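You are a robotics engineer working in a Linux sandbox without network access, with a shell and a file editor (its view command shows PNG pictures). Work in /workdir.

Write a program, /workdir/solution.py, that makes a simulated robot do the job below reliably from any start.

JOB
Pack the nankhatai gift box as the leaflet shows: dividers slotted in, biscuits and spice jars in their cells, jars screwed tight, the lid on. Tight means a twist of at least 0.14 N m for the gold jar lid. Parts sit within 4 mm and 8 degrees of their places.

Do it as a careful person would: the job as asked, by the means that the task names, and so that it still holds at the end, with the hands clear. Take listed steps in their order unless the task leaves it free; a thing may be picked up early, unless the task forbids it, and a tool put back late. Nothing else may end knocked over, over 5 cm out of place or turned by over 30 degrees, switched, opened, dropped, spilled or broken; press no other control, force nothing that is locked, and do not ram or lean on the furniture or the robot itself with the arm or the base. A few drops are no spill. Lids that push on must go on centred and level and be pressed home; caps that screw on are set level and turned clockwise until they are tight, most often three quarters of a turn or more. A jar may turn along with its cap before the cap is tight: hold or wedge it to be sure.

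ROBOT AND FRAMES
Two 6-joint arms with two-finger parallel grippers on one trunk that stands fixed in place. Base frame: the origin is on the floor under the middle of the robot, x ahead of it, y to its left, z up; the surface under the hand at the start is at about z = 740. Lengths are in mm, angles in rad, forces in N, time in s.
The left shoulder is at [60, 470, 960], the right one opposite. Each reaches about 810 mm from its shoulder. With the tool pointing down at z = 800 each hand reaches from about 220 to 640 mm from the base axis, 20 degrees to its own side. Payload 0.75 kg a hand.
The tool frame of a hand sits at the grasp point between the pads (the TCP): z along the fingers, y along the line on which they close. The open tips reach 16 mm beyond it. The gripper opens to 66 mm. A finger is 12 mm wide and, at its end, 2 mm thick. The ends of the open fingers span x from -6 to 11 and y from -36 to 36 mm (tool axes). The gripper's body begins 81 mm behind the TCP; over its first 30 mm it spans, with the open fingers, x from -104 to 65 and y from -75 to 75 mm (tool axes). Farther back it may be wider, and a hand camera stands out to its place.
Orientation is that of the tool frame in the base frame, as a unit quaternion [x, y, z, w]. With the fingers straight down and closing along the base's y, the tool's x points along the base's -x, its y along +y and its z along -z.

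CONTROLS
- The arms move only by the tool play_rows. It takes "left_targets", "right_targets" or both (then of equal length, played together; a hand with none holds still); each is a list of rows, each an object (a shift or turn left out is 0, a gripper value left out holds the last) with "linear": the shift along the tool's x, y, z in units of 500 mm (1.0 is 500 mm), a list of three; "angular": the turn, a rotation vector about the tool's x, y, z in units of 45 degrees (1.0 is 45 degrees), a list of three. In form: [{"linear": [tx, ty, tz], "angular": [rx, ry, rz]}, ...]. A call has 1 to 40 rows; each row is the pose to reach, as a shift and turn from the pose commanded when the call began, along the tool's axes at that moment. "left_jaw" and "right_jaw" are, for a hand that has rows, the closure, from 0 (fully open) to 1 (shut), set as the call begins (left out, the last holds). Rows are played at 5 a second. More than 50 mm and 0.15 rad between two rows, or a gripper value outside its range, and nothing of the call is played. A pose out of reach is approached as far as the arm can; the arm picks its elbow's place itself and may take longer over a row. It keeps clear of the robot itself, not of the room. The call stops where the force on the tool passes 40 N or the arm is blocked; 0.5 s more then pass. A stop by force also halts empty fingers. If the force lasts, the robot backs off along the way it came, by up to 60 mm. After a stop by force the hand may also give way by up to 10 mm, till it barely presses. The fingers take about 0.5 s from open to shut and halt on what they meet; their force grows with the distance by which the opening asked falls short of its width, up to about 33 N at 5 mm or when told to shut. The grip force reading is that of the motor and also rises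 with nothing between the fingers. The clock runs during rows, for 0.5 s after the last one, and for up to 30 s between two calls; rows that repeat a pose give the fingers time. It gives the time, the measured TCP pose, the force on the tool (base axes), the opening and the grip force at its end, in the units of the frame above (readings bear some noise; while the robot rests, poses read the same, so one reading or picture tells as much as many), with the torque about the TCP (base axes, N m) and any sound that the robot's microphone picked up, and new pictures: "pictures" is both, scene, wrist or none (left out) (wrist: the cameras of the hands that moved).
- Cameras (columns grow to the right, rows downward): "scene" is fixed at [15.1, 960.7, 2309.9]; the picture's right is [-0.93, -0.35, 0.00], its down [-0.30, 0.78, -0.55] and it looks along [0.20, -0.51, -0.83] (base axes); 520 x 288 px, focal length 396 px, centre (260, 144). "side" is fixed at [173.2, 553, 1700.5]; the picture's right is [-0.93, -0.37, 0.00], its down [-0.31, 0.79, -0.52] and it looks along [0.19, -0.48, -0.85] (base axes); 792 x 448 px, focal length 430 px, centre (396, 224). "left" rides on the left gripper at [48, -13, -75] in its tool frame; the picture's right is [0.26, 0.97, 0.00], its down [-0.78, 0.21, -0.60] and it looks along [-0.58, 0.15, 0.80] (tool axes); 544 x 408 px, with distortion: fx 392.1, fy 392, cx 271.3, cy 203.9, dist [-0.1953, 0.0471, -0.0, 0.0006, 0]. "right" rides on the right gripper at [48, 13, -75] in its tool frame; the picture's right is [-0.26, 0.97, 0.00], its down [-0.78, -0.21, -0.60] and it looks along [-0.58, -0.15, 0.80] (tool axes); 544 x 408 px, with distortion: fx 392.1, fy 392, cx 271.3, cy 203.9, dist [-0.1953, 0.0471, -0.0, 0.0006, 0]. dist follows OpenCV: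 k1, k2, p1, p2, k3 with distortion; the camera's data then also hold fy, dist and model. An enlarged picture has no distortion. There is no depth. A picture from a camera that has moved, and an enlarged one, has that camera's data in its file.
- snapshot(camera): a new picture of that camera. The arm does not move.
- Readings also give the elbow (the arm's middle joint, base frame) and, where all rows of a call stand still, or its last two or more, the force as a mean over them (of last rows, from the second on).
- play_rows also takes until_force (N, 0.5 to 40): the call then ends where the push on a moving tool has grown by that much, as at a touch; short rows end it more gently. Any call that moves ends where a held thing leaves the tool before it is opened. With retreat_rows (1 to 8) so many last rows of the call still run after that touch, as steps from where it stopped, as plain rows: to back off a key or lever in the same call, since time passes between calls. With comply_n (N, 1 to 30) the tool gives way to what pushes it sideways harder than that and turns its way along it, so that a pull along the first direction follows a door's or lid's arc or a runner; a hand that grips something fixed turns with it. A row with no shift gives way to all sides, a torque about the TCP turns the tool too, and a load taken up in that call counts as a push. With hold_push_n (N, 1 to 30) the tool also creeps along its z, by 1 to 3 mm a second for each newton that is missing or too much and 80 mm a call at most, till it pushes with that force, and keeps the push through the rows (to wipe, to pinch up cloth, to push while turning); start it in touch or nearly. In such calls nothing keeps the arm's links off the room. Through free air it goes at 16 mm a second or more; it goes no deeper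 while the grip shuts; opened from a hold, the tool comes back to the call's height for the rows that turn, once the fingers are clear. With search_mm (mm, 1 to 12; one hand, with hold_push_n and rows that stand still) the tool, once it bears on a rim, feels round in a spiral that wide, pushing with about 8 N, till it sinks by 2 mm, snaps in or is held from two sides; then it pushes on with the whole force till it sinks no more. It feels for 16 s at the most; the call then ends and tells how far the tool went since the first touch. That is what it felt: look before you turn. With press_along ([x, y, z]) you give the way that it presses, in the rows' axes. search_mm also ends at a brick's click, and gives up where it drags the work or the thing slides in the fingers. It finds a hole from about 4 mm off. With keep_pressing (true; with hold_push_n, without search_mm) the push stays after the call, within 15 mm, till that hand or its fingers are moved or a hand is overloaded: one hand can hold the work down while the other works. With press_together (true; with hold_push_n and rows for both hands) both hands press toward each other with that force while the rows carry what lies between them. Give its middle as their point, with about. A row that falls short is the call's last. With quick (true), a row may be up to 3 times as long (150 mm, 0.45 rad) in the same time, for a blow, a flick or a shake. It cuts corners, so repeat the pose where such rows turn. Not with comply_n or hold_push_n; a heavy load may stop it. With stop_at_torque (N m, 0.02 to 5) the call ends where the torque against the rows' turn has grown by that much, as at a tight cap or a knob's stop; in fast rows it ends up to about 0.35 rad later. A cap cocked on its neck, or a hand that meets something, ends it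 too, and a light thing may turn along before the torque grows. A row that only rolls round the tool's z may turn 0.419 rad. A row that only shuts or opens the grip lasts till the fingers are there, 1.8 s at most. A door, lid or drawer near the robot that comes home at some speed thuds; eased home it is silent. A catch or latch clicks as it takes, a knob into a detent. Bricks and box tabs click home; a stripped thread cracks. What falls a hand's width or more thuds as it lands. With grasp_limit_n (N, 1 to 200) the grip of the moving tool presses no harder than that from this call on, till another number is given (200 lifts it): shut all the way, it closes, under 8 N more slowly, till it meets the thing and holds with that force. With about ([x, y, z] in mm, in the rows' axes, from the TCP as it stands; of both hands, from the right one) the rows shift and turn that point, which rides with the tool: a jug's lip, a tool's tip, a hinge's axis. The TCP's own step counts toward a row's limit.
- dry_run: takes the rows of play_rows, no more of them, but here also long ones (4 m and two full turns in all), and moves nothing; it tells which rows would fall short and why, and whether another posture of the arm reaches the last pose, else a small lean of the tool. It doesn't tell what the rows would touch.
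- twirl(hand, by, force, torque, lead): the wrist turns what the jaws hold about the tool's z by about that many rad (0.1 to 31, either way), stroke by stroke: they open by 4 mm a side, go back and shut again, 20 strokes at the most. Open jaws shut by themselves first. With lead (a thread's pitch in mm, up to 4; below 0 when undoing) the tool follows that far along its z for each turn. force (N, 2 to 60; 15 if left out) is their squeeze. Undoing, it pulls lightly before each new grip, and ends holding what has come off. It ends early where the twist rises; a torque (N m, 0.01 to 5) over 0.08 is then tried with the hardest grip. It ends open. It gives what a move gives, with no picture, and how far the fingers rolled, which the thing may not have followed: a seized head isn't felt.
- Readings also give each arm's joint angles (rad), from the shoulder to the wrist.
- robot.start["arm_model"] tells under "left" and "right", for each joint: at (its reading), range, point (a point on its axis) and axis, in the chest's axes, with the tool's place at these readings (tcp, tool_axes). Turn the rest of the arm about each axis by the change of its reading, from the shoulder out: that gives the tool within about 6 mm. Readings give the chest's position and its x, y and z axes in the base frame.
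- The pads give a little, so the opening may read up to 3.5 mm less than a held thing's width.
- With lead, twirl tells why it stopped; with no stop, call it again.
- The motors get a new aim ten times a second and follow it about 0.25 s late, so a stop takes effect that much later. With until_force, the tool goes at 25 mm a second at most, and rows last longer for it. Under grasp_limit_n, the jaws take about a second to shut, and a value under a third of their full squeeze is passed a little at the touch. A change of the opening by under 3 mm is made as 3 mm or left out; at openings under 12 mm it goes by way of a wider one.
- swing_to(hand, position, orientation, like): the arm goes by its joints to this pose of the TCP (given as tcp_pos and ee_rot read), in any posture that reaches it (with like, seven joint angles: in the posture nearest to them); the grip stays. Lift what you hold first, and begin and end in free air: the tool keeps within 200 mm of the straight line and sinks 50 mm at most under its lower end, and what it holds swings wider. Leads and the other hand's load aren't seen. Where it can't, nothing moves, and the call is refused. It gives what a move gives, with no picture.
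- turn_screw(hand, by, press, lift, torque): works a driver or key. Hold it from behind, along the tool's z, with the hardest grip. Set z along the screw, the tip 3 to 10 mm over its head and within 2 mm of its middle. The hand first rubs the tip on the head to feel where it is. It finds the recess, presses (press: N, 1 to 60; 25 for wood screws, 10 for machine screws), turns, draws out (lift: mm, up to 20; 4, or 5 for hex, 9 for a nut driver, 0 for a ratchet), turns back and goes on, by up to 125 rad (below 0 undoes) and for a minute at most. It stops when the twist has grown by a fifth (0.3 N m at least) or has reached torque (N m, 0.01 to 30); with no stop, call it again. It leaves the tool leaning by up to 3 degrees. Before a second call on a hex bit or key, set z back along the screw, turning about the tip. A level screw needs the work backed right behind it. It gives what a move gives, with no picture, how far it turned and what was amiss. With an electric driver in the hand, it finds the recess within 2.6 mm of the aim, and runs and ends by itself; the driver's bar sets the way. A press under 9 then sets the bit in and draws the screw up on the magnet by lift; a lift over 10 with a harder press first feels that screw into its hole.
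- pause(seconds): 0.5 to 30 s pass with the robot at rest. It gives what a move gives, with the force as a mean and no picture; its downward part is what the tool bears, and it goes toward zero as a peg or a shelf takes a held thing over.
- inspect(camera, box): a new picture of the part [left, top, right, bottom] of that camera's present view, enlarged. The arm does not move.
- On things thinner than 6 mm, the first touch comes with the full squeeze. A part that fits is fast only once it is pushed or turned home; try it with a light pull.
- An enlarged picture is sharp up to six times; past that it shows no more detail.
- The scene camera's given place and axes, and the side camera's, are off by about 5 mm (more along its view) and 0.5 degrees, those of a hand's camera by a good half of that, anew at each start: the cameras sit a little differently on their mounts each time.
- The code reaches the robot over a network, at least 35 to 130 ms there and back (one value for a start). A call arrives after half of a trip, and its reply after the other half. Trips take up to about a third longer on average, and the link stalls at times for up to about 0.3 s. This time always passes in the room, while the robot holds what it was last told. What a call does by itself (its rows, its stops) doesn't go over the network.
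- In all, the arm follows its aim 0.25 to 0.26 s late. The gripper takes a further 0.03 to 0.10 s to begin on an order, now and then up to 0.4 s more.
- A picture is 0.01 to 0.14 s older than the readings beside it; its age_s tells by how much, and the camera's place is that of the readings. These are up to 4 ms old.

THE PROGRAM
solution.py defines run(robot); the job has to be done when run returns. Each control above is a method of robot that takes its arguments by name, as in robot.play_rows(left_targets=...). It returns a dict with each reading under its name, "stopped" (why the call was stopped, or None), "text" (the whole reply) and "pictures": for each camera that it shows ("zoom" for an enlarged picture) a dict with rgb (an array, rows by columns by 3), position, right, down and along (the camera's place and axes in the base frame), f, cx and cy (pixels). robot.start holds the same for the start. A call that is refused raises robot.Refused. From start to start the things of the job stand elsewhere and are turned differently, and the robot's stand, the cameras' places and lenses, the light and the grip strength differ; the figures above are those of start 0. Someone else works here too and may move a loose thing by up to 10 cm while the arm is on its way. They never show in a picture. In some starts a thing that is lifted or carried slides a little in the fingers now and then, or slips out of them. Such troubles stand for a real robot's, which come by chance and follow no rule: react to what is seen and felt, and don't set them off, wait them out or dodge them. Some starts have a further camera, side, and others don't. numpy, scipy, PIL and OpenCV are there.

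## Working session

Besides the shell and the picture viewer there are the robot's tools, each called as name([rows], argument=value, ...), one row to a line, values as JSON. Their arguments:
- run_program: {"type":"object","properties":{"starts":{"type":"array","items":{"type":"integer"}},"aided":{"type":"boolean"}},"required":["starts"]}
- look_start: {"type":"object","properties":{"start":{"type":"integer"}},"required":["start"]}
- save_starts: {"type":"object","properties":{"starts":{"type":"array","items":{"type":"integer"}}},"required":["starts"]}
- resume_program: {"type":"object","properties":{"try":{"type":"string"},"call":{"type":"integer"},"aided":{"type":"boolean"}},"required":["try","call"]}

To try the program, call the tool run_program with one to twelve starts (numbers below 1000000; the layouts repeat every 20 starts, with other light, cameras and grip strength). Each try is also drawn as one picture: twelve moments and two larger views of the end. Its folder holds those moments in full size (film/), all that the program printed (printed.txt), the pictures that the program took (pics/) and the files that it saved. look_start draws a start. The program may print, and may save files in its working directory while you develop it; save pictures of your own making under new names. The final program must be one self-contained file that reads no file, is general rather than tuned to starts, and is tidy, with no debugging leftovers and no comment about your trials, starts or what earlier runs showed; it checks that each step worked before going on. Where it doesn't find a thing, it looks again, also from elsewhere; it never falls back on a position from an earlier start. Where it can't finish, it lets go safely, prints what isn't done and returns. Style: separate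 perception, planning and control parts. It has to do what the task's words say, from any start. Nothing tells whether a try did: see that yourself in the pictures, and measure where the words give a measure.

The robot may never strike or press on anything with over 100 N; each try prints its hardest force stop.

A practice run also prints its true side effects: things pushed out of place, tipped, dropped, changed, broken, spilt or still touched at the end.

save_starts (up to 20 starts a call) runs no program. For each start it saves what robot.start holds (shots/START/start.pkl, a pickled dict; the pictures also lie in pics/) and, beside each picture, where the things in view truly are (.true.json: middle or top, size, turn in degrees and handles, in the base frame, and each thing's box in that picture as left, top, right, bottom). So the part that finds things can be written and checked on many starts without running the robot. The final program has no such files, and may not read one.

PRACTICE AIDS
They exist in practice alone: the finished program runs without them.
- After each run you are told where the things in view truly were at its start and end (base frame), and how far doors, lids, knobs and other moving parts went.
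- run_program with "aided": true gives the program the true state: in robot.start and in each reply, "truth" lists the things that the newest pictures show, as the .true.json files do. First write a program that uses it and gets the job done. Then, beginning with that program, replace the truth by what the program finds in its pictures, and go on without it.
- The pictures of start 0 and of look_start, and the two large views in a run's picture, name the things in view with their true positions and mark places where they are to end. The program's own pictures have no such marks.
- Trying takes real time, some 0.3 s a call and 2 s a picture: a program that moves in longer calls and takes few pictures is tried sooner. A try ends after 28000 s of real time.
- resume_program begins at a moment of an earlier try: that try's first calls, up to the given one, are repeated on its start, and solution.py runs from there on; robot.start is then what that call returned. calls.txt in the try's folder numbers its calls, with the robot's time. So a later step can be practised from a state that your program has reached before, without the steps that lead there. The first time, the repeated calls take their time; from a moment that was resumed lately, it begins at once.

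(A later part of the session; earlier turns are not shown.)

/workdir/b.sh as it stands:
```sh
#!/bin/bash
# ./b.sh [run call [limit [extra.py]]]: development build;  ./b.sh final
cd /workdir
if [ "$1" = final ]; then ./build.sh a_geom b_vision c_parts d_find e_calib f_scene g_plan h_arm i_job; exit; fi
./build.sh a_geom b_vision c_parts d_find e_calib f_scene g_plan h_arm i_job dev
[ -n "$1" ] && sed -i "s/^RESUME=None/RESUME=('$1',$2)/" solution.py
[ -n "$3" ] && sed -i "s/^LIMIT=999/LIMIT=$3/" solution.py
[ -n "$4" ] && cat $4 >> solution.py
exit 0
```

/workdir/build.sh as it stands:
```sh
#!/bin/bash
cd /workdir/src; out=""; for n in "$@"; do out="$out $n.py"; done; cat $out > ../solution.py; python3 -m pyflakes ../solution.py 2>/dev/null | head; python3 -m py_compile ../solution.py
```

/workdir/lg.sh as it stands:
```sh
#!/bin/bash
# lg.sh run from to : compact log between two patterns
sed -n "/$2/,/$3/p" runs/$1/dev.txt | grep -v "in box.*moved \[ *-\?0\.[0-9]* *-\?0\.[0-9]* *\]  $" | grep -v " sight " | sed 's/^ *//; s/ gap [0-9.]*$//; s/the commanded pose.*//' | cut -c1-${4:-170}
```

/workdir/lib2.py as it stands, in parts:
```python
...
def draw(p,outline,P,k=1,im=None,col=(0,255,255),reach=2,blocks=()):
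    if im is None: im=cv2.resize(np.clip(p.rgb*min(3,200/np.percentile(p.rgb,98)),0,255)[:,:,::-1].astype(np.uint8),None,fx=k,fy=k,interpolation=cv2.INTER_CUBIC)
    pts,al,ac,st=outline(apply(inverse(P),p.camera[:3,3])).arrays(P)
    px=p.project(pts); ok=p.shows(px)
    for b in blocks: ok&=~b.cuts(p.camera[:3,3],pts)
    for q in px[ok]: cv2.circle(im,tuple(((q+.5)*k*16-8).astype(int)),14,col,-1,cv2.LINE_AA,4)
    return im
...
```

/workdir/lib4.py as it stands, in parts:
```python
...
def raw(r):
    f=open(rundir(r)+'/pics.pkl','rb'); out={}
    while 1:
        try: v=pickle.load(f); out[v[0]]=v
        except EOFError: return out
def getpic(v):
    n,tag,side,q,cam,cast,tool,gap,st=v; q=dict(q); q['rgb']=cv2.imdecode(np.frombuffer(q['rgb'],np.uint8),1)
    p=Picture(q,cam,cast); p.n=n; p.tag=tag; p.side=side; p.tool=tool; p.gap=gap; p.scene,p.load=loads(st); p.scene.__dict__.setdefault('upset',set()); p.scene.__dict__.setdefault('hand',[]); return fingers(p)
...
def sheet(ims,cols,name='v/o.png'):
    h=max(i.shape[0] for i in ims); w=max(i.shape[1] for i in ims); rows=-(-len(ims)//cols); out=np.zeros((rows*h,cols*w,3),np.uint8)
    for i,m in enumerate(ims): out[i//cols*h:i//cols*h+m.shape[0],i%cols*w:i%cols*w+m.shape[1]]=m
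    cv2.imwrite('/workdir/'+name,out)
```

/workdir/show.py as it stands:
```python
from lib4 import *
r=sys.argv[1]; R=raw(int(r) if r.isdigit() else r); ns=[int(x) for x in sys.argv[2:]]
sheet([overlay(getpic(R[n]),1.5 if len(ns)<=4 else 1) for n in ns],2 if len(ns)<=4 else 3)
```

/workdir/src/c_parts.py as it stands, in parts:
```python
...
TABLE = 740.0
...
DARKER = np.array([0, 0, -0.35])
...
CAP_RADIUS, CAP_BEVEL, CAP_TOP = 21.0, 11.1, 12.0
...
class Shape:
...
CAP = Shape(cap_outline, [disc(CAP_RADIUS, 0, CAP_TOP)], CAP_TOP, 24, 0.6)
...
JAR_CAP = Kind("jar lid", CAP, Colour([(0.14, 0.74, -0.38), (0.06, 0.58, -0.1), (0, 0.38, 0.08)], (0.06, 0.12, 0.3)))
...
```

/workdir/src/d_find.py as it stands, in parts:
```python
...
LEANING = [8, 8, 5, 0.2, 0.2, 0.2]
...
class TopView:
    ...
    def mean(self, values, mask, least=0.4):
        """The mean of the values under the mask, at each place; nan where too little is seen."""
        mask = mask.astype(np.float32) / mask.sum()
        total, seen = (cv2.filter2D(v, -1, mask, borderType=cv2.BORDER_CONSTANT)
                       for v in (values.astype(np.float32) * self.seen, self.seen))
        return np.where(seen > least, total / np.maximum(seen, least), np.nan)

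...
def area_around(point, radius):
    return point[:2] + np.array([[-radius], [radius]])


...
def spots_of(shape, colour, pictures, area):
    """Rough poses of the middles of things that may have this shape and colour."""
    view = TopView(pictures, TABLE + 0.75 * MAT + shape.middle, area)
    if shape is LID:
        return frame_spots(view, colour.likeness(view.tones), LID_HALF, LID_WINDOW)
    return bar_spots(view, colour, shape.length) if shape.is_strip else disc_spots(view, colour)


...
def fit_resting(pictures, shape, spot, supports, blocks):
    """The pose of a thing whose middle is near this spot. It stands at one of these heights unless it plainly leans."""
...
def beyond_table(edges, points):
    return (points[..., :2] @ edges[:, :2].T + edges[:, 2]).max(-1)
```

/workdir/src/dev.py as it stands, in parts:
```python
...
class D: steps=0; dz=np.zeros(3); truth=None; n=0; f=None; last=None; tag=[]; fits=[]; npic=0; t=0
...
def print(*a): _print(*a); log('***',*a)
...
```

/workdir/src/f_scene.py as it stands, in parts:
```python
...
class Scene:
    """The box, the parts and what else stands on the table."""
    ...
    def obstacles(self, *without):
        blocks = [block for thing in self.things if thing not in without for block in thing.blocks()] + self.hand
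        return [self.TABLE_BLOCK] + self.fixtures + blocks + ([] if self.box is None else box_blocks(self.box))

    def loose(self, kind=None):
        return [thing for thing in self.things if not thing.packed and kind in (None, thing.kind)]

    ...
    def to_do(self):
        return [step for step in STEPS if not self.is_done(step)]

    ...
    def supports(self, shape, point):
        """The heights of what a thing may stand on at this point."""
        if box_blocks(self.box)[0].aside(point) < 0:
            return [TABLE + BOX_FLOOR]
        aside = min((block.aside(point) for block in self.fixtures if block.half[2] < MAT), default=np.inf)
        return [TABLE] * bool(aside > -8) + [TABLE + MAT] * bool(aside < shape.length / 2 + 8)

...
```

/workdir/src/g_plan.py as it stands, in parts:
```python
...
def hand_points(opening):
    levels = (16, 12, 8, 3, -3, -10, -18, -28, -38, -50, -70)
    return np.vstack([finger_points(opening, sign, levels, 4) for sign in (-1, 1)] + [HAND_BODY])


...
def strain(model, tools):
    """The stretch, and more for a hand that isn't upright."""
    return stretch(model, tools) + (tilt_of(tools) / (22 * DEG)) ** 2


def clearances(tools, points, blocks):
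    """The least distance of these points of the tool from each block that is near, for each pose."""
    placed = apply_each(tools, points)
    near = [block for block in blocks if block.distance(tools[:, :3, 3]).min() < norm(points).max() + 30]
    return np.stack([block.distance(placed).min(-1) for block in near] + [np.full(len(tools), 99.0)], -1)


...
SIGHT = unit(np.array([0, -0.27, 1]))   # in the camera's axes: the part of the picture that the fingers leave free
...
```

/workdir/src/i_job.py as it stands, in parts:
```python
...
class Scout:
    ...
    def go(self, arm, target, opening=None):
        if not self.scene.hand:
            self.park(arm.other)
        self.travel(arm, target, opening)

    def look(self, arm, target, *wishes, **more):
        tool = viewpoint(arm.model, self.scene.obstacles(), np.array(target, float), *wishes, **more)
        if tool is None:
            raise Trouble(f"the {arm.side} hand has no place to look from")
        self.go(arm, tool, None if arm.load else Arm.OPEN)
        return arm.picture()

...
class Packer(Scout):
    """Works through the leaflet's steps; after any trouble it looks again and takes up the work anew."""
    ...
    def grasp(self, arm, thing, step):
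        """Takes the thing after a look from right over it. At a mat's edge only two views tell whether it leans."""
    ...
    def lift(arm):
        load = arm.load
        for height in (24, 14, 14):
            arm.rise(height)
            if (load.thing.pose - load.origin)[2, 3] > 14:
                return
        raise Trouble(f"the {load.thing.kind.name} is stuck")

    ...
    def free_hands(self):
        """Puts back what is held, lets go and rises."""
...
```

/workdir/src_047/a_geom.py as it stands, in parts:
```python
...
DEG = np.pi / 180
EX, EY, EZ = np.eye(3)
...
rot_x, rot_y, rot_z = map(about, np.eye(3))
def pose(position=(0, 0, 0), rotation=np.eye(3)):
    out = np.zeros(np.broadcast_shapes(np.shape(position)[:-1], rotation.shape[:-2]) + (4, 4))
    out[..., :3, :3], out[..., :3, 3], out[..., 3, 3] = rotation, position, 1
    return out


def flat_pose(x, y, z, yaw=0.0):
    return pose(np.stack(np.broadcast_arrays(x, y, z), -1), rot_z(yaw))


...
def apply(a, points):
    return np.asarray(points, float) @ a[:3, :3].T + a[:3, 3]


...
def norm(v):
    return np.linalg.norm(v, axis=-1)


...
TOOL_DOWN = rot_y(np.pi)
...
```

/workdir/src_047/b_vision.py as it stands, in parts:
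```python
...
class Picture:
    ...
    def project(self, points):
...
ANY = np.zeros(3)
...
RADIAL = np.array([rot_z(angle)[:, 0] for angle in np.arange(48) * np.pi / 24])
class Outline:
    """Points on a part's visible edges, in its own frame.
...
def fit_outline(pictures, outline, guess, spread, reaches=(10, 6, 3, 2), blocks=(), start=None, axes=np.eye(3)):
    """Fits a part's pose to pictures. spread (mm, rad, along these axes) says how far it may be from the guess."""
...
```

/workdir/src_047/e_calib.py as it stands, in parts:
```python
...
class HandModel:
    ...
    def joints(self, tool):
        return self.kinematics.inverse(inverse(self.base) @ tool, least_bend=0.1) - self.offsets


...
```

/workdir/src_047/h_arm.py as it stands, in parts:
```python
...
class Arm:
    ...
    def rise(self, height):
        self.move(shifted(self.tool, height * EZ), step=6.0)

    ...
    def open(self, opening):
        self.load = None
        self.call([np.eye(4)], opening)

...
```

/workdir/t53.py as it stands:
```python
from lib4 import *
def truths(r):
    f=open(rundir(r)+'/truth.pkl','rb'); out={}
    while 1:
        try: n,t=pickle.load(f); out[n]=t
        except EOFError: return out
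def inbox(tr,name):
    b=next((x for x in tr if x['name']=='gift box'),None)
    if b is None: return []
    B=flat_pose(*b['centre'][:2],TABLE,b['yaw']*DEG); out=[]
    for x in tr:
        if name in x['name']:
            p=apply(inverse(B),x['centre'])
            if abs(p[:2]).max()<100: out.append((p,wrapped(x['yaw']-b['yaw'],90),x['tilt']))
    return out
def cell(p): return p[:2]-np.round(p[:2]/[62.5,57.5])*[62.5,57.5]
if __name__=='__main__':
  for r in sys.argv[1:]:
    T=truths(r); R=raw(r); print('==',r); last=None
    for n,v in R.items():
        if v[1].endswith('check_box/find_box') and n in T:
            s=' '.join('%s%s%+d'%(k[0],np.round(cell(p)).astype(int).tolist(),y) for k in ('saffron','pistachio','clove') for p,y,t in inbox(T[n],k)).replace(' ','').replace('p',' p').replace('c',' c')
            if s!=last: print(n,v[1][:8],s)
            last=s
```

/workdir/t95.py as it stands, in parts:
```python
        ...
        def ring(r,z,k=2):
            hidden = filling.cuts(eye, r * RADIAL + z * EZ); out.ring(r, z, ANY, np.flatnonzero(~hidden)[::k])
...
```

resume_program(try="046_start209", call=246, aided=true)

```text
start 209: the program ran to its end; ended at 1140 s after 322 calls; force stops 0; side effects: gf case5 on the floor; picture: runs/052_start209/film.png
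truly, at the start (base frame, mm): gift box middle [495.0, 24.0, 753.0], turned -88.0 degrees; long divider middle [480.0, 300.0, 758.0], turned -90.0 degrees; long divider middle [520.0, 300.0, 758.0], turned -90.0 degrees; short divider middle [560.0, 300.0, 758.0], turned -90.0 degrees; short divider middle [600.0, 300.0, 758.0], turned -90.0 degrees; square saffron jar middle [394.0, 353.0, 770.0], turned 165.0 degrees; square pistachio jar middle [400.0, 185.0, 770.0], turned 169.0 degrees; square clove jar middle [435.0, 446.0, 766.0], turned -164.0 degrees; cardamom biscuit case middle [401.0, -239.0, 764.0], turned -92.0 degrees; rose biscuit case middle [334.0, -155.0, 764.0], turned -92.0 degrees; cocoa biscuit case middle [401.0, -324.0, 764.0], turned -93.0 degrees; cocoa biscuit case middle [404.0, -157.0, 764.0], turned -92.0 degrees; rose biscuit case middle [426.0, -434.0, 756.0], turned -32.0 degrees; cardamom biscuit case middle [331.0, -236.0, 764.0], turned -92.0 degrees; gift box lid middle [546.0, -244.0, 786.0], turned -92.0 degrees; gold jar lid middle [298.0, 364.0, 754.0], turned 140.0 degrees
truly, at the end (base frame, mm): gift box middle [377.0, 41.0, 753.0], turned -99.0 degrees; long divider middle [348.0, 45.0, 756.0], turned -99.0 degrees; long divider middle [406.0, 36.0, 756.0], turned -99.0 degrees; short divider middle [382.0, 71.0, 756.0], turned -9.0 degrees; short divider middle [372.0, 10.0, 756.0], turned -9.0 degrees; square saffron jar middle [387.0, 102.0, 768.0], turned 172.0 degrees; square pistachio jar middle [381.0, 46.0, 768.0], turned 175.0 degrees; square clove jar middle [367.0, -21.0, 768.0], turned 81.0 degrees; cardamom biscuit case middle [424.0, -31.0, 762.0], turned -85.0 degrees; rose biscuit case middle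 [334.0, -155.0, 764.0], turned -92.0 degrees; cocoa biscuit case middle [308.0, -13.0, 762.0], turned 4.0 degrees; cocoa biscuit case middle [446.0, 94.0, 762.0], turned -21.0 degrees; rose biscuit case middle [433.0, 34.0, 762.0], turned -71.0 degrees; cardamom biscuit case middle [172.0, -258.0, 16.0], turned 166.0 degrees; gift box lid middle [546.0, -244.0, 786.0], turned -92.0 degrees; gold jar lid middle [290.0, 365.0, 754.0], turned 140.0 degrees
DROP cocoa biscuit [ 358.1 -378.2  760. ] 0 0 0 p78
RESULT U True 1
DROP cardamom biscuit [ 314.8 -284.3  760. ] [401.0, -239.0, 764.0] -92.0 0 p93
RESULT U True 1
FAIL long divider the right hand has shut to 0.0 mm instead of 2.5 mm
DROP cocoa biscuit [428.7  38.4 780.3] [433.0, 19.0, 768.0] 18.0 123 p106
Trouble the cocoa biscuit is out of reach
RESULT b True 2
DROP rose biscuit [ 443.3 -385.   760. ] [437.0, -450.0, 763.0] 4.0 80 p127
The rose biscuit isn't in its place.
Trouble the left hand has shut to 38.5 mm instead of 43.5 mm
RESULT B True 3
Not done: long divider in its place; lid on the saffron jar; lid on the pistachio jar; lid on the clove jar; saffron jar screwed tight; pistachio jar screwed tight; clove jar screwed tight; cardamom biscuit in its place; rose biscuit in its place; box lid in its place.
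```

```bash
cd /workdir; ./lg.sh 052_start209 "DROP rose" "RESULT B" | grep -v "in box.*jar" | grep -v "resting\*" | head -100; ./lg.sh 052_start209 "DROP cocoa biscuit .4" "RESULT b" | grep -v "in box.*jar" | head -50
```

```text
*** DROP rose biscuit [ 443.3 -385.   760. ] [437.0, -450.0, 763.0] 4.0 80 p127
STEP 14 rose biscuit in its place call 480 t 951 real 623
locate right rose biscuit [ 443.3 -448.7  741. ]
p128 resting 22/80 [-1.0 1.4 -6.1 -23.0 18.0 1.6] z 735.7
p129 resting 29/168 [-2.4 -1.1 1.4 0.0 0.0 0.0] z 738.9
p129 refit rose biscuit 68/88 [0.8 -0.4 0.3 0.0 -2.3 -0.6] 
p130 resting 44/249 [-2.1 -0.9 0.3 0.0 0.0 -0.0] z 738.8
p130 refit rose biscuit 70/88 [0.9 -0.6 0.4 -0.4 -2.7 -0.9] 
move c487 [1.0 -1.2 0.5 -0.2 0.2 -0.1] e2.48 tilt 32
move c488 [-1.8 1.6 -1.0 -0.0 0.0 0.2] e2.43 tilt 32
shut c489 47.9 [2.7 -0.9 0.9 -0.2 -0.5 0.2]
move c490 [0.7 -1.6 0.5 0.0 -0.1 -0.0] e2.42 tilt 33
HANDOVER (array([322.6,  32.6, 931.6]), 'z', array([71., 71.,  4.]), 'q', array([ 1.2,  0.6,  2. , -2.6,  1.1, -0.3]), 'taker', array([-1. ,  0.6,  1.1, -0. ,  1.4, -0.2]
p132 offered 115/182 [2.9 -0.5 2.0 -3.4 -3.8 0.0]
p133 offered 153/266 [0.1 0.3 0.0 0.1 -0.1 0.0]
move c499 [-1.2 -1.3 3.9 -0.8 -0.2 0.3] e1.23 tilt 5
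move c500 [-0.6 0.2 -1.5 0.3 0.2 -0.4] e1.22 tilt 5
shut c501 47.9 [0.8 0.1 0.5 0.1 -0.2 -0.1]
move c503 [2.4 0.6 0.6 0.2 0.1 -0.3] e2.18 tilt 88
p134 held 24/47 28/49 30/49 28/49 [0.3 0.3 0.0 0.0 -0.0 0.0] 
p134 box 145/155 w0.89 [-1.1 0.7 -0.4 -0.2 0.1 0.0] 
move c507 [0.5 0.6 -0.2 -0.0 0.1 0.0] e0.88 tilt 0
move c508 [-0.6 0.6 -0.7 0.7 0.1 -0.3] e0.88 tilt 0
move c509 [-2.5 1.1 -3.8 0.4 0.3 -0.2] e0.90 tilt 0
move c510 [-1.6 -0.2 0.3 0.3 0.3 -0.3] e0.88 tilt 0
move c511 [-0.9 -0.9 0.6 0.1 0.1 -0.1] e0.88 tilt 0
move c512 [0.3 0.7 -2.5 -0.0 -0.0 0.1] e0.89 tilt 0
lower 6.5 [0.3 0.7 6.5 -0.0 -0.0 0.1]
p135 box 315/445 w0.65 [0.3 1.0 -0.2 0.1 0.0 0.2] 
p135 in box cocoa biscuit 44/94 [-1.6 2.5 -0.0 -0.0 0.0 0.1] moved [1.1 0.1]  OFF
p136 box 131/169 w0.58 [0.6 -0.4 -1.3 -0.0 0.1 -0.1] 
p136 in box cocoa biscuit 72/96 [-1.6 1.4 -0.0 -0.0 0.0 0.1] moved [-1.1  0.1]  
p136 in box cocoa biscuit 26/49 [2.4 -2.8 -0.0 -0.0 -0.0 -0.0] moved [-1.1 -0.9]  OFF
p137 box 125/166 w0.69 [0.1 0.0 -0.1 -0.1 0.2 -0.1] 
p137 in box cocoa biscuit 70/96 [1.7 -1.9 -0.0 -0.0 -0.0 -0.0] moved [1.  0.5]  
p138 box 174/225 w0.72 [0.0 0.5 -1.0 0.1 0.1 0.2] 
p138 in box rose biscuit 59/96 [-1.7 2.5 0.0 0.0 -0.0 0.2] moved [1.5 0. ]  OFF
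p139 box 167/212 w0.69 [0.4 -0.2 -0.2 0.0 0.2 -0.1] 
p139 in box rose biscuit 46/76 [-2.0 2.6 0.0 0.0 -0.0 0.2] moved [0.1 0.3]  OFF
*** The rose biscuit isn't in its place.
STEP 14 rose biscuit in its place call 525 t 1047 real 752
locate left rose biscuit [431.   37.1 746.3]
p140 resting 61/96 [-0.0 -0.2 0.5 -0.0 -0.0 -2.2] z 746.8
p141 box 314/390 w0.71 [-0.8 -1.2 -0.8 -0.3 0.0 0.0] 
p141 resting 84/157 [0.1 -0.0 8.8 -0.0 -0.0 0.0] z 746.0
p141 refit rose biscuit 35/62 [-0.1 -0.5 0.5 0.1 0.4 -0.0] 
p142 box 188/221 w0.79 [0.4 2.4 -0.2 0.0 0.1 0.1] 
p142 resting 97/222 [-1.5 -1.0 1.5 -0.0 -0.0 0.0] z 748.0
p142 refit rose biscuit 41/66 [-0.1 0.8 -0.4 0.2 -0.2 0.0] 
move c532 [0.8 0.2 -0.3 0.1 -0.0 -0.0] e0.97 tilt 12
move c533 [0.3 -0.3 2.9 -0.1 -0.5 0.3] e0.99 tilt 12
*** Trouble the left hand has shut to 38.5 mm instead of 43.5 mm
p143 box 305/475 w0.57 [-0.5 -1.0 -0.3 0.1 0.0 -0.1] 
p143 in box cocoa biscuit 42/94 [-1.8 3.0 -0.0 -0.0 0.0 0.1] moved [ 1.6 -0. ]  OFF
p144 box 151/195 w0.65 [1.0 -0.9 -1.7 -0.0 0.0 0.1] 
p144 in box cocoa biscuit 72/96 [-1.7 1.4 -0.0 -0.0 0.0 0.1] moved [-1.6  0. ]  
p144 in box cocoa biscuit 30/44 [1.9 -2.9 -0.0 -0.0 -0.0 -0.0] moved [-1. -0.]  OFF
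p145 box 130/181 w0.68 [-0.2 0.2 0.0 -0.1 0.1 -0.2] 
p145 in box cocoa biscuit 68/96 [1.7 -1.7 -0.0 -0.0 -0.0 -0.0] moved [1.2 0. ]  
STEP 14 rose biscuit in its place call 545 t 1090 real 800
locate left rose biscuit [430.2  36.1 747.6]
p146 resting 71/96 [0.3 1.2 -2.2 -5.8 -11.6 0.1] z 746.0
p147 box 273/343 w0.77 [-1.9 0.9 -0.4 -0.1 0.2 0.2] 
p147 resting 93/182 [1.5 -0.8 4.1 0.0 0.0 0.0] z 749.5
p147 refit rose biscuit 60/87 [-1.1 0.3 -1.4 0.1 0.1 -0.0] 
p148 box 183/229 w0.67 [1.3 0.8 -1.0 0.0 0.1 0.1] 
p148 resting 129/252 [-0.8 -0.9 0.7 0.0 0.0 -0.7] z 748.8
p148 refit rose biscuit 50/71 [0.2 0.5 -1.2 0.1 -0.2 0.0] 
move c553 [0.2 -1.9 1.7 -0.5 -0.0 -0.4] e0.93 tilt 6
move c554 [0.5 0.1 1.1 -0.1 -0.3 0.1] e0.95 tilt 6
shut c555 42.0 [-0.6 1.1 -3.9 0.5 0.1 -0.1]
move c556 [1.4 0.5 -0.7 0.0 -0.0 -0.1] e0.94 tilt 7
move c557 [0.9 0.8 -0.7 -0.0 -0.0 0.1] e0.95 tilt 7
move c558 [-1.6 0.6 -0.1 0.4 0.2 -0.1] e0.95 tilt 7
move c561 [0.3 0.6 -4.1 0.3 0.2 0.2] e0.93 tilt 7
p149 box 321/482 w0.57 [-0.1 -0.7 -0.2 0.1 0.1 -0.1] 
p149 in box cocoa biscuit 36/94 [-1.9 2.5 -0.0 -0.0 0.0 0.1] moved [1.2 0.1] BAD 
p149 in box cocoa biscuit 32/47 [2.2 -2.1 -0.0 -0.0 -0.0 -0.0] moved [-0.4 -0.4]  OFF
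p150 box 137/194 w0.67 [0.4 -0.8 0.0 -0.1 0.2 -0.2] 
p151 box 181/239 w0.71 [0.3 0.2 -0.7 0.0 0.2 0.2] 
p151 in box rose biscuit 58/96 [-1.7 -1.1 0.0 0.0 -0.0 -0.0] moved [-0.9  1.8]  
*** RESULT B True 3
*** DROP cocoa biscuit [428.7  38.4 780.3] [433.0, 19.0, 768.0] 18.0 123 p106
STEP 18 cocoa biscuit in its place call 400 t 788 real 423
locate right cocoa biscuit [426.4  40.5 753.1]
p107 resting 27/70 [-3.7 -5.7 7.0 7.5 10.2 0.0] z 753.8
p107 resting* 59/84 [-0.6 -0.3 1.4 21.2 27.6 -6.2] z 752.8
p107 resting* 89/108 [-0.5 0.5 2.0 -2.4 -10.6 -5.8] z 749.6
p107 resting* 52/91 [-1.9 -3.2 5.3 -10.7 -16.5 80.8] z 753.7
p108 box 211/276 w0.71 [0.1 0.4 0.1 -0.0 0.2 0.0] 
p108 resting 40/164 [-3.1 0.2 0.9 -12.6 -0.7 1.5] z 749.7
p108 resting* 81/168 [0.6 -1.1 -2.4 -7.5 36.8 -7.5] z 751.6
p108 resting* 147/205 [0.1 -0.6 -0.1 -3.5 20.6 20.2] z 750.6
p108 resting* 85/179 [0.9 -0.8 -3.8 -14.7 -13.3 143.2] z 746.2
p108 refit cocoa biscuit 82/96 [0.5 -0.4 -0.5 -0.2 0.2 0.6] 
*** Trouble the cocoa biscuit is out of reach
p109 box 304/430 w0.63 [-0.8 -0.3 -0.3 0.1 0.3 -0.0] 
p109 in box cocoa biscuit 47/94 [-1.4 2.4 -0.0 -0.0 -0.0 0.1] moved [0.7 0.5]  OFF
p110 box 136/178 w0.56 [1.3 -0.2 -1.0 -0.0 0.1 0.0] 
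p110 in box cocoa biscuit 71/96 [-1.3 1.3 -0.0 -0.0 -0.0 0.1] moved [-1.1  0.1]  
STEP 18 cocoa biscuit in its place call 415 t 830 real 466
locate left cocoa biscuit [419.3  21.9 750. ]
p111 resting 33/96 [-1.4 2.7 13.0 -18.4 7.7 -1.8] z 762.0
p111 resting* 55/89 [-0.4 -0.8 1.0 -24.7 3.6 -35.7] z 751.5
p111 resting* 76/92 [0.3 -0.6 -1.2 -7.2 19.5 -0.3] z 748.8
p111 resting* 62/103 [-1.6 0.5 5.9 13.6 -19.2 -132.9] z 755.6
p112 box 218/291 w0.72 [-0.9 -0.6 -0.2 -0.3 -0.1 0.2] 
p112 resting 35/167 [4.4 -1.2 4.6 0.0 -0.0 -1.5] z 750.9
p112 resting* 78/174 [0.2 2.1 2.3 -23.3 -12.9 151.0] z 750.9
p112 resting* 163/195 [0.3 0.8 1.7 -6.3 11.6 -4.7] z 749.5
p112 resting* 89/172 [2.7 -0.4 -6.3 -11.9 -1.0 -130.4] z 741.3
p112 refit cocoa biscuit 95/103 [-0.1 0.2 -0.1 0.3 -0.1 0.1] 
p113 box 236/302 w0.73 [-0.3 1.0 0.1 -0.3 0.2 -0.2] 
p113 resting 49/226 [0.6 -0.2 -3.8 -0.0 0.0 0.0] z 744.0
p113 resting* 114/262 [0.2 0.2 0.7 -36.7 -12.6 147.4] z 752.3
p113 resting* 194/298 [0.3 -0.8 0.3 -5.0 6.4 -4.0] z 749.4
p113 resting* 114/267 [1.2 -1.2 -1.9 3.3 2.6 151.5] z 746.9
p113 refit cocoa biscuit 93/103 [-0.6 0.8 -0.1 0.3 0.3 0.5] 
move c422 [0.1 0.2 0.3 -0.3 -0.2 0.2] e1.09 tilt 17
move c423 [-0.9 0.9 1.2 0.2 0.1 0.0] e1.11 tilt 17
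shut c424 45.5 [0.9 -0.8 -0.7 -0.3 -0.2 0.1]
move c425 [-0.7 -0.1 -2.8 -0.0 0.3 -0.2] e1.10 tilt 17
HANDOVER (array([ 327.3,  -29.9, 1002.7]), 'z', array([ 21., -79.,  58.]), 'q', array([-1. ,  0.8,  1.8, -2.9,  1.6, -0.2]), 'taker', array([0.9, 0.4, 1.1, 0.2, 1.5, 0.6]
p115 offered 105/171 [1.1 -0.4 2.5 2.4 -4.5 -1.1]
p116 offered 152/257 [0.0 0.0 0.4 -0.5 0.6 0.1]
move c433 [-0.1 -1.1 2.3 0.2 0.1 -0.4] e1.19 tilt 14
move c434 [0.2 0.2 -0.3 -0.1 -0.0 0.1] e1.19 tilt 14
shut c435 47.9 [-0.1 0.3 -0.2 0.0 -0.0 0.0]
move c437 [-0.6 -0.4 0.6 -0.5 0.0 -0.2] e2.05 tilt 55
p117 held 28/48 34/53 34/51 34/53 [-0.6 0.2 -0.1 0.0 0.0 0.0] 
p117 box 175/209 w0.77 [0.6 0.2 0.1 0.0 0.1 -0.0] 
move c441 [-0.4 0.3 -0.9 0.0 0.0 0.1] e1.25 tilt 0
```

```bash
cd /workdir; cat > xb.py <<'E'
SEED=3
def _exp(s):
    sc=s.scene; rng=np.random.default_rng(SEED); Scene.allows=lambda *a:True
    for i,thing in enumerate(list(sc.loose(JAR_CAP))):
        step=[x for x in sc.to_do() if x.kind is thing.kind][0]
        try:
            arm=s.arms[0]
            s.grasp(arm,thing,step); s.lift(arm); arm.rise(20); sgn=1
            for _ in range(30000):
                p=np.r_[rng.uniform(380,560),sgn*rng.uniform(150,420),TABLE+20]
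                if beyond_table(sc.edges,p)>-130 or min(b.aside(p) for b in sc.obstacles(thing)[1:] if b.half[2]>4.5 or b.half[0]==106)<60: continue
                t=rng.uniform(*((125,140),(100,120),(70,90))[i])*DEG
                yaw=rng.uniform(-np.pi,np.pi)
                T=pose(p+(150,115,75)[i]*EZ,rot_z(yaw)@rot_y(-t)@TOOL_DOWN)
                if np.isfinite(strain(arm.model,T)) and arm.model.joints(T)[2]>.8 and arm.model.joints(T)[4]>.35 and clearances(T[None],hand_points(66),sc.obstacles(thing)).min()>8: break
            s.go(arm,T); arm.open(66); arm.rise(50)
            sc.things.remove(thing)
            for out,aside in ((-10,0),(10,20),(10,-20)): s.look(arm,p,340,out,aside)
            print('DROP',p,t/DEG,[(x['centre'],x['tilt']) for x in D.truth if 'jar lid' in x['name']],'p%d'%D.npic)
            for out,aside in ((8,0),(8,22),(30,0)): s.look(arm,p,220,out,aside)
        except Trouble as e:
            print('FAIL',thing.kind.name,e); s.free_hands(); continue
Packer.work=_exp
E
./b.sh 046_start209 246 999 xb.py
```

```text
(no output)
```

resume_program(try="046_start209", call=246, aided=true)

```text
start 209: the program ran to its end; ended at 605 s after 74 calls; force stops 0; side effects: none; picture: runs/053_start209/film.png
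truly, at the start (base frame, mm): gift box middle [495.0, 24.0, 753.0], turned -88.0 degrees; long divider middle [480.0, 300.0, 758.0], turned -90.0 degrees; long divider middle [520.0, 300.0, 758.0], turned -90.0 degrees; short divider middle [560.0, 300.0, 758.0], turned -90.0 degrees; short divider middle [600.0, 300.0, 758.0], turned -90.0 degrees; square saffron jar middle [394.0, 353.0, 770.0], turned 165.0 degrees; square pistachio jar middle [400.0, 185.0, 770.0], turned 169.0 degrees; square clove jar middle [435.0, 446.0, 766.0], turned -164.0 degrees; cardamom biscuit case middle [401.0, -239.0, 764.0], turned -92.0 degrees; rose biscuit case middle [334.0, -155.0, 764.0], turned -92.0 degrees; cocoa biscuit case middle [401.0, -324.0, 764.0], turned -93.0 degrees; cocoa biscuit case middle [404.0, -157.0, 764.0], turned -92.0 degrees; rose biscuit case middle [426.0, -434.0, 756.0], turned -32.0 degrees; cardamom biscuit case middle [331.0, -236.0, 764.0], turned -92.0 degrees; gift box lid middle [546.0, -244.0, 786.0], turned -92.0 degrees; gold jar lid middle [298.0, 364.0, 754.0], turned 140.0 degrees
truly, at the end (base frame, mm): 
DROP [521.5 279.7 760. ] 125.40512974503477 [] p77
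DROP [526.  267.2 760. ] 108.71598072619535 [] p85
DROP [404.2 318.7 760. ] 87.8510465762109 [] p93
Not done: lid on the saffron jar; lid on the pistachio jar; lid on the clove jar; saffron jar screwed tight; pistachio jar screwed tight; clove jar screwed tight; cocoa biscuit in its place; rose biscuit in its place; cardamom biscuit in its place; cardamom biscuit in its place; rose biscuit in its place; cocoa biscuit in its place; box lid in its place.
```

```bash
cd /workdir; python3 show.py 53 75 78 86 88 91 94
```

```text
(no output)
```

View /workdir/v/o.png

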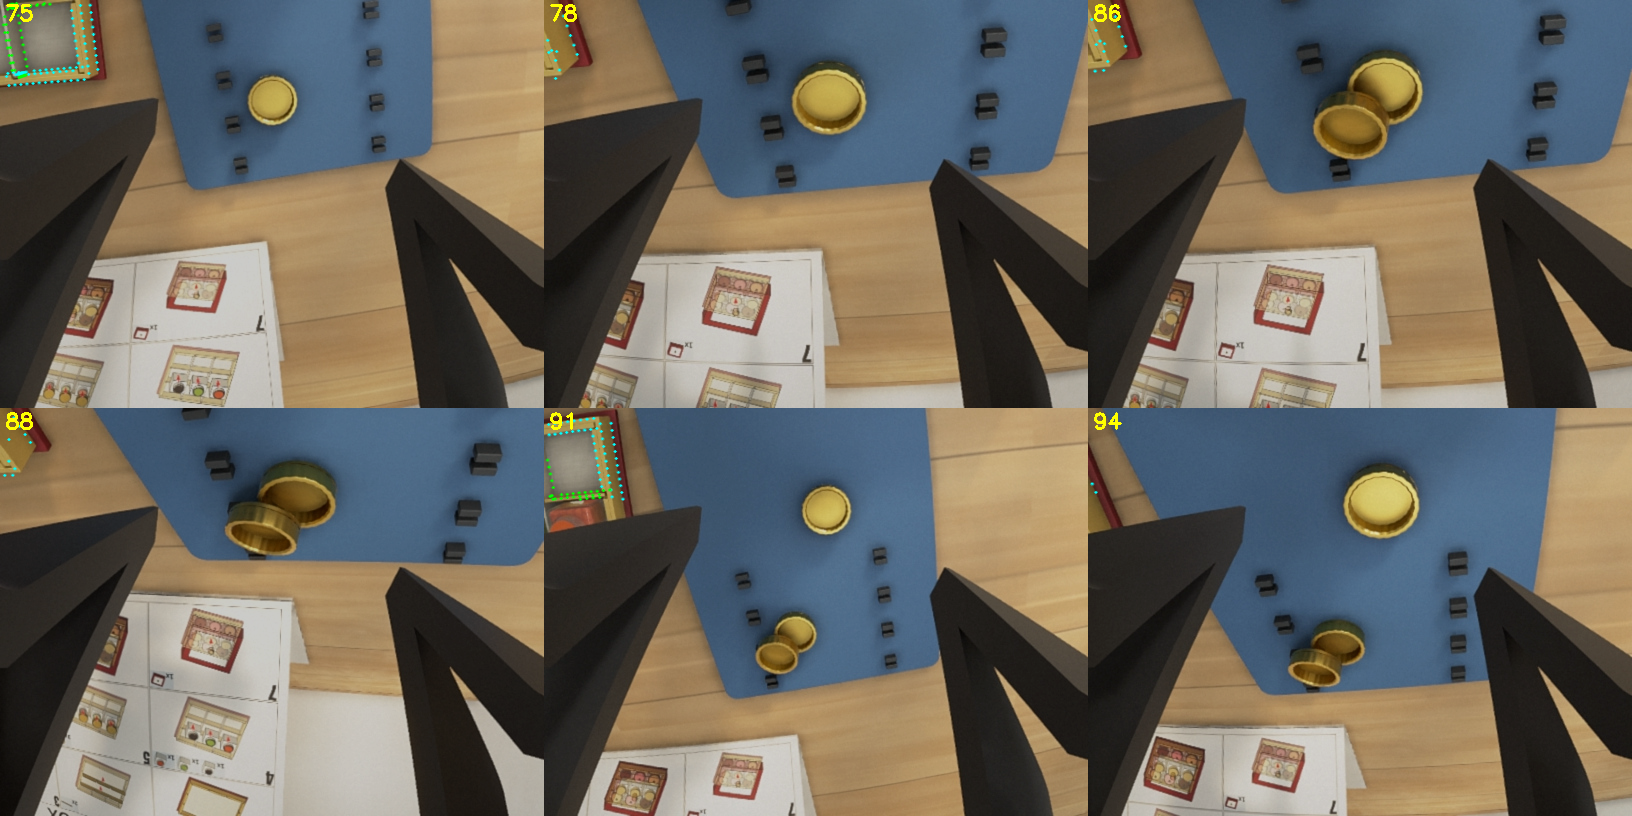

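```bash
cd /workdir; cat > t97.py <<'E'
from t53 import *
def mk(r,floor,step):
    def outline(eye):
        out=Outline(); near=RADIAL@eye>CAP_RADIUS+0.2*eye[2]
        out.ring(CAP_RADIUS,CAP_TOP,ANY); out.ring(CAP_RADIUS,0.9,ANY,near)
        far=RADIAL@eye<r-0.15*eye[2]
        out.ring(r,CAP_TOP,-DARKER*step,far); out.ring(r,CAP_TOP,ANY,~far)
        if floor: out.ring(r,floor,DARKER*step,far)
        return out
    return outline
R=raw(53); P=[getpic(R[n]) for n in (94,95,96)]; ims=[]
s=spots_of(CAP,JAR_CAP.colour,P,area_around(np.array([404,318.]),50))[0]
for r in (17,17.5,18,18.5):
    for floor in (1,2,3):
        f=fit_outline(P,mk(r,floor,1),s@pose(-12*EZ),LEANING); print(r,floor,f.matched,f.seen,f.pose[:3,3])
f=fit_outline(P,mk(18,2,1),s@pose(-12*EZ),LEANING)
for p in P:
    im=draw(p,mk(18,2,1),f.pose,5); u=(p.project(f.pose[:3,3]+6*EZ)*5).astype(int)
    ims.append(cv2.copyMakeBorder(im,300,300,300,300,0)[u[1]+60:u[1]+540,u[0]+60:u[0]+540])
sheet(ims,3)
E
python3 t97.py
```

```text
17 1 194 392 [408.5 328.7 746.2]
17 2 225 399 [408.1 328.5 746.5]
17 3 258 403 [407.9 328.4 746.6]
17.5 1 210 400 [408.1 328.4 746.4]
17.5 2 258 404 [407.7 328.4 746.7]
17.5 3 276 406 [407.5 328.3 746.7]
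18 1 203 396 [408.2 328.4 745.8]
18 2 232 400 [408.  328.4 745.9]
18 3 268 402 [407.8 328.5 745.8]
18.5 1 169 391 [409.6 328.6 744.1]
18.5 2 172 396 [409.6 328.7 743.8]
18.5 3 175 397 [409.3 329.  743.9]
```

View /workdir/v/o.png

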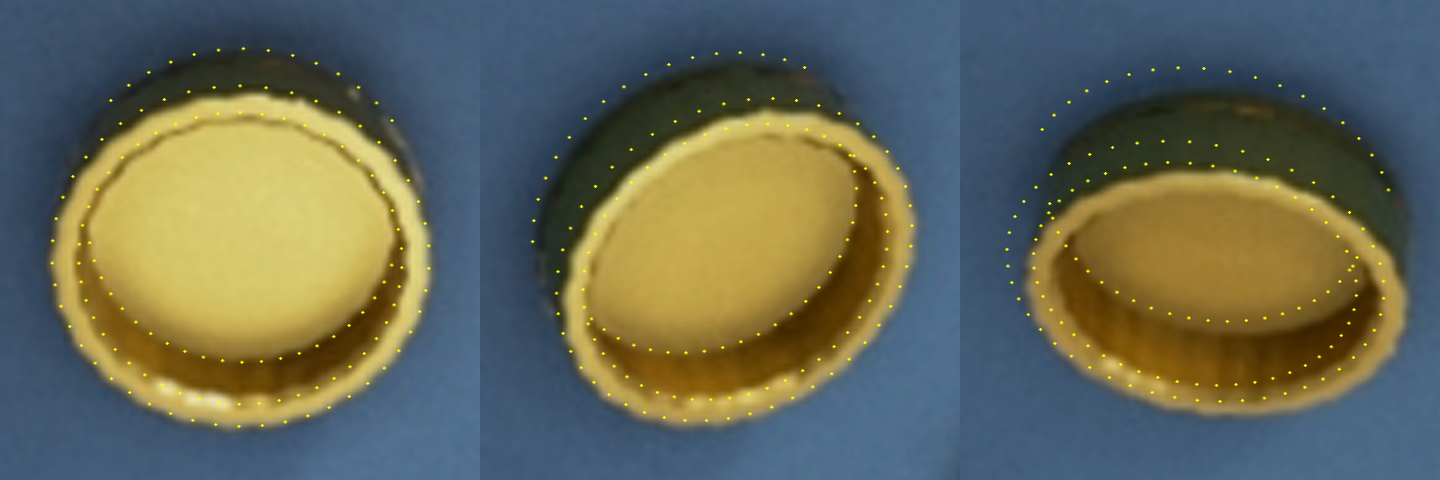

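```bash
cd /workdir; cat > t97.py <<'E'
from t53 import *
def mk(r,floor,outer=True):
    def outline(eye):
        out=Outline(); near=RADIAL@eye>CAP_RADIUS+0.2*eye[2]
        out.ring(CAP_RADIUS-.3,CAP_TOP,ANY,slice(0,None,2))
        if outer: out.ring(CAP_RADIUS,0.9,ANY,np.flatnonzero(near)[::2])
        far=RADIAL@eye<r-0.15*eye[2]
        out.ring(r,CAP_TOP,-DARKER,far)
        if floor: out.ring(r,floor,DARKER,far)
        return out
    return outline
V=[(18,3),(18,0),(18.3,3),(17.7,3.5)]
shapes=[Shape(mk(*v),CAP.solids,CAP_TOP,24,0.62,pose(CAP_TOP*EZ,rot_y(np.pi))) for v in V]
def row(P,s,sup):
    f=fit_resting(P,CAP,s,sup,[]); s=flat_pose(*apply(f.pose,12*EZ))
    return [f.share]+[fit_resting(P,sh,s,sup,[]).share for sh in shapes]
R=raw(53)
for ns,c in (((75,76,77),(521,280)),((75,),(521,280)),((78,),(521,280)),((79,),(521,280)),((80,),(521,280)),((78,79),(521,280)),((91,92,93),(404,318)),((94,),(404,318)),((95,),(404,318)),((96,),(404,318)),((94,95),(404,318)),((86,),(540,255))):
    P=[getpic(R[n]) for n in ns]
    s=min(spots_of(CAP,JAR_CAP.colour,P,area_around(np.array(c,float),70)),key=lambda s:norm(s[:2,3]-c))
    print(ns,' '.join('%.2f'%v for v in row(P,s,[748.])),flush=True)
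out=[]
for r in sorted(glob.glob('runs/046_*')):
    R=raw(r[5:])
    for n,v in R.items():
        if not v[1].endswith('locate/look_closely') or n+1 not in R: continue
        p=getpic(v); q=getpic(R[n+1]); sc=q.scene
        t=min(sc.loose(),key=lambda t:norm(np.cross(t.middle-p.camera[:3,3],p.camera[:3,:3]@SIGHT)),default=None)
        if t is None or t.shape is not CAP: continue
        for P in ([p],[p,q]):
            out.append(row(P,flat_pose(*t.middle),sc.supports(CAP,t.middle)))
out=np.array(out); np.set_printoptions(precision=2)
print(len(out),'standing: mean',out.mean(0),'max',out.max(0),'min',out.min(0),'worst margin',(out[:,1:]-out[:,:1]).max(0))
E
python3 t97.py
```

```text
(75, 76, 77) 0.81 0.79 0.80 0.78 0.83
(75,) 1.00 0.90 1.00 0.88 0.93
(78,) 1.00 0.92 1.00 0.88 0.96
(79,) 1.00 0.87 0.88 0.85 0.90Traceback (most recent call last):
  File "/workdir/t97.py", line 20, in <module>
    s=min(spots_of(CAP,JAR_CAP.colour,P,area_around(np.array(c,float),70)),key=lambda s:norm(s[:2,3]-c))
ValueError: min() iterable argument is empty
```

```bash
cd /workdir; sed -i 's/^    s=min(spots_of(CAP.*/    s=min(spots_of(CAP,JAR_CAP.colour,[getpic(R[n]) for n in ((75,76,77) if ns[0]<82 else (83,84,85) if ns[0]<90 else (91,92,93))],area_around(np.array(c,float),70)),key=lambda s:norm(s[:2,3]-c))/' t97.py; python3 t97.py
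```

```text
(75, 76, 77) 0.81 0.79 0.80 0.78 0.83
(75,) 1.00 0.90 1.00 0.88 0.93
(78,) 1.00 0.92 1.00 0.88 0.96
(79,) 1.00 0.87 0.88 0.85 0.90
(80,) 1.00 0.81 0.82 0.81 0.81
(78, 79) 0.99 0.92 0.92 0.83 0.94
(91, 92, 93) 0.92 0.88 0.92 0.86 0.89
(94,) 1.00 0.95 0.91 0.88 1.00
(95,) 1.00 0.87 0.89 0.84 0.89
(96,) 1.00 0.82 0.84 0.79 0.82
(94, 95) 1.00 0.92 0.91 0.86 0.94
(86,) 0.84 0.63 0.70 0.59 0.64
90 standing: mean [0.8  0.36 0.5  0.38 0.36] max [1.   0.67 0.69 0.88 0.79] min [0. 0. 0. 0. 0.] worst margin [0.08 0.1  0.08 0.08]
```

```bash
cd /workdir; cat >> t97.py <<'E'
o=out[out[:,0]>0.5]
for k in range(1,5): print(V[k-1],np.sort(o[:,k]-o[:,0])[::-1][:12], np.sort(o[:,k])[::-1][:8])
print(out[np.argsort(out[:,0]-out[:,1])[:14]])
E
python3 t97.py | tail -19
```

```text
90 standing: mean [0.8  0.36 0.5  0.38 0.36] max [1.   0.67 0.69 0.88 0.79] min [0. 0. 0. 0. 0.] worst margin [0.08 0.1  0.08 0.08]
(18, 3) [ 0.08 -0.16 -0.36 -0.39 -0.39 -0.4  -0.41 -0.41 -0.41 -0.43 -0.43 -0.43] [0.67 0.5  0.48 0.47 0.46 0.45 0.43 0.43]
(18, 0) [ 0.1  -0.08 -0.24 -0.25 -0.25 -0.26 -0.27 -0.27 -0.27 -0.28 -0.28 -0.28] [0.69 0.61 0.6  0.59 0.59 0.59 0.58 0.58]
(18.3, 3) [ 0.08 -0.07 -0.16 -0.18 -0.29 -0.29 -0.34 -0.35 -0.38 -0.4  -0.4  -0.4 ] [0.88 0.75 0.67 0.63 0.51 0.5  0.5  0.5 ]
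(17.7, 3.5) [ 0.08 -0.04 -0.17 -0.39 -0.41 -0.41 -0.42 -0.42 -0.43 -0.43 -0.43 -0.43] [0.79 0.67 0.47 0.46 0.44 0.43 0.43 0.42]
[[0.59 0.67 0.69 0.67 0.67]
 [0.   0.   0.   0.   0.  ]
 [0.   0.   0.   0.   0.  ]
 [0.   0.   0.   0.   0.  ]
 [0.   0.   0.   0.   0.  ]
 [0.42 0.39 0.4  0.43 0.37]
 [0.13 0.09 0.1  0.1  0.11]
 [0.4  0.31 0.37 0.29 0.28]
 [0.19 0.09 0.15 0.09 0.08]
 [0.41 0.28 0.33 0.27 0.26]
 [0.51 0.35 0.43 0.35 0.34]
 [0.49 0.31 0.55 0.45 0.34]
 [0.49 0.21 0.3  0.22 0.2 ]
 [0.84 0.48 0.56 0.4  0.42]]
```

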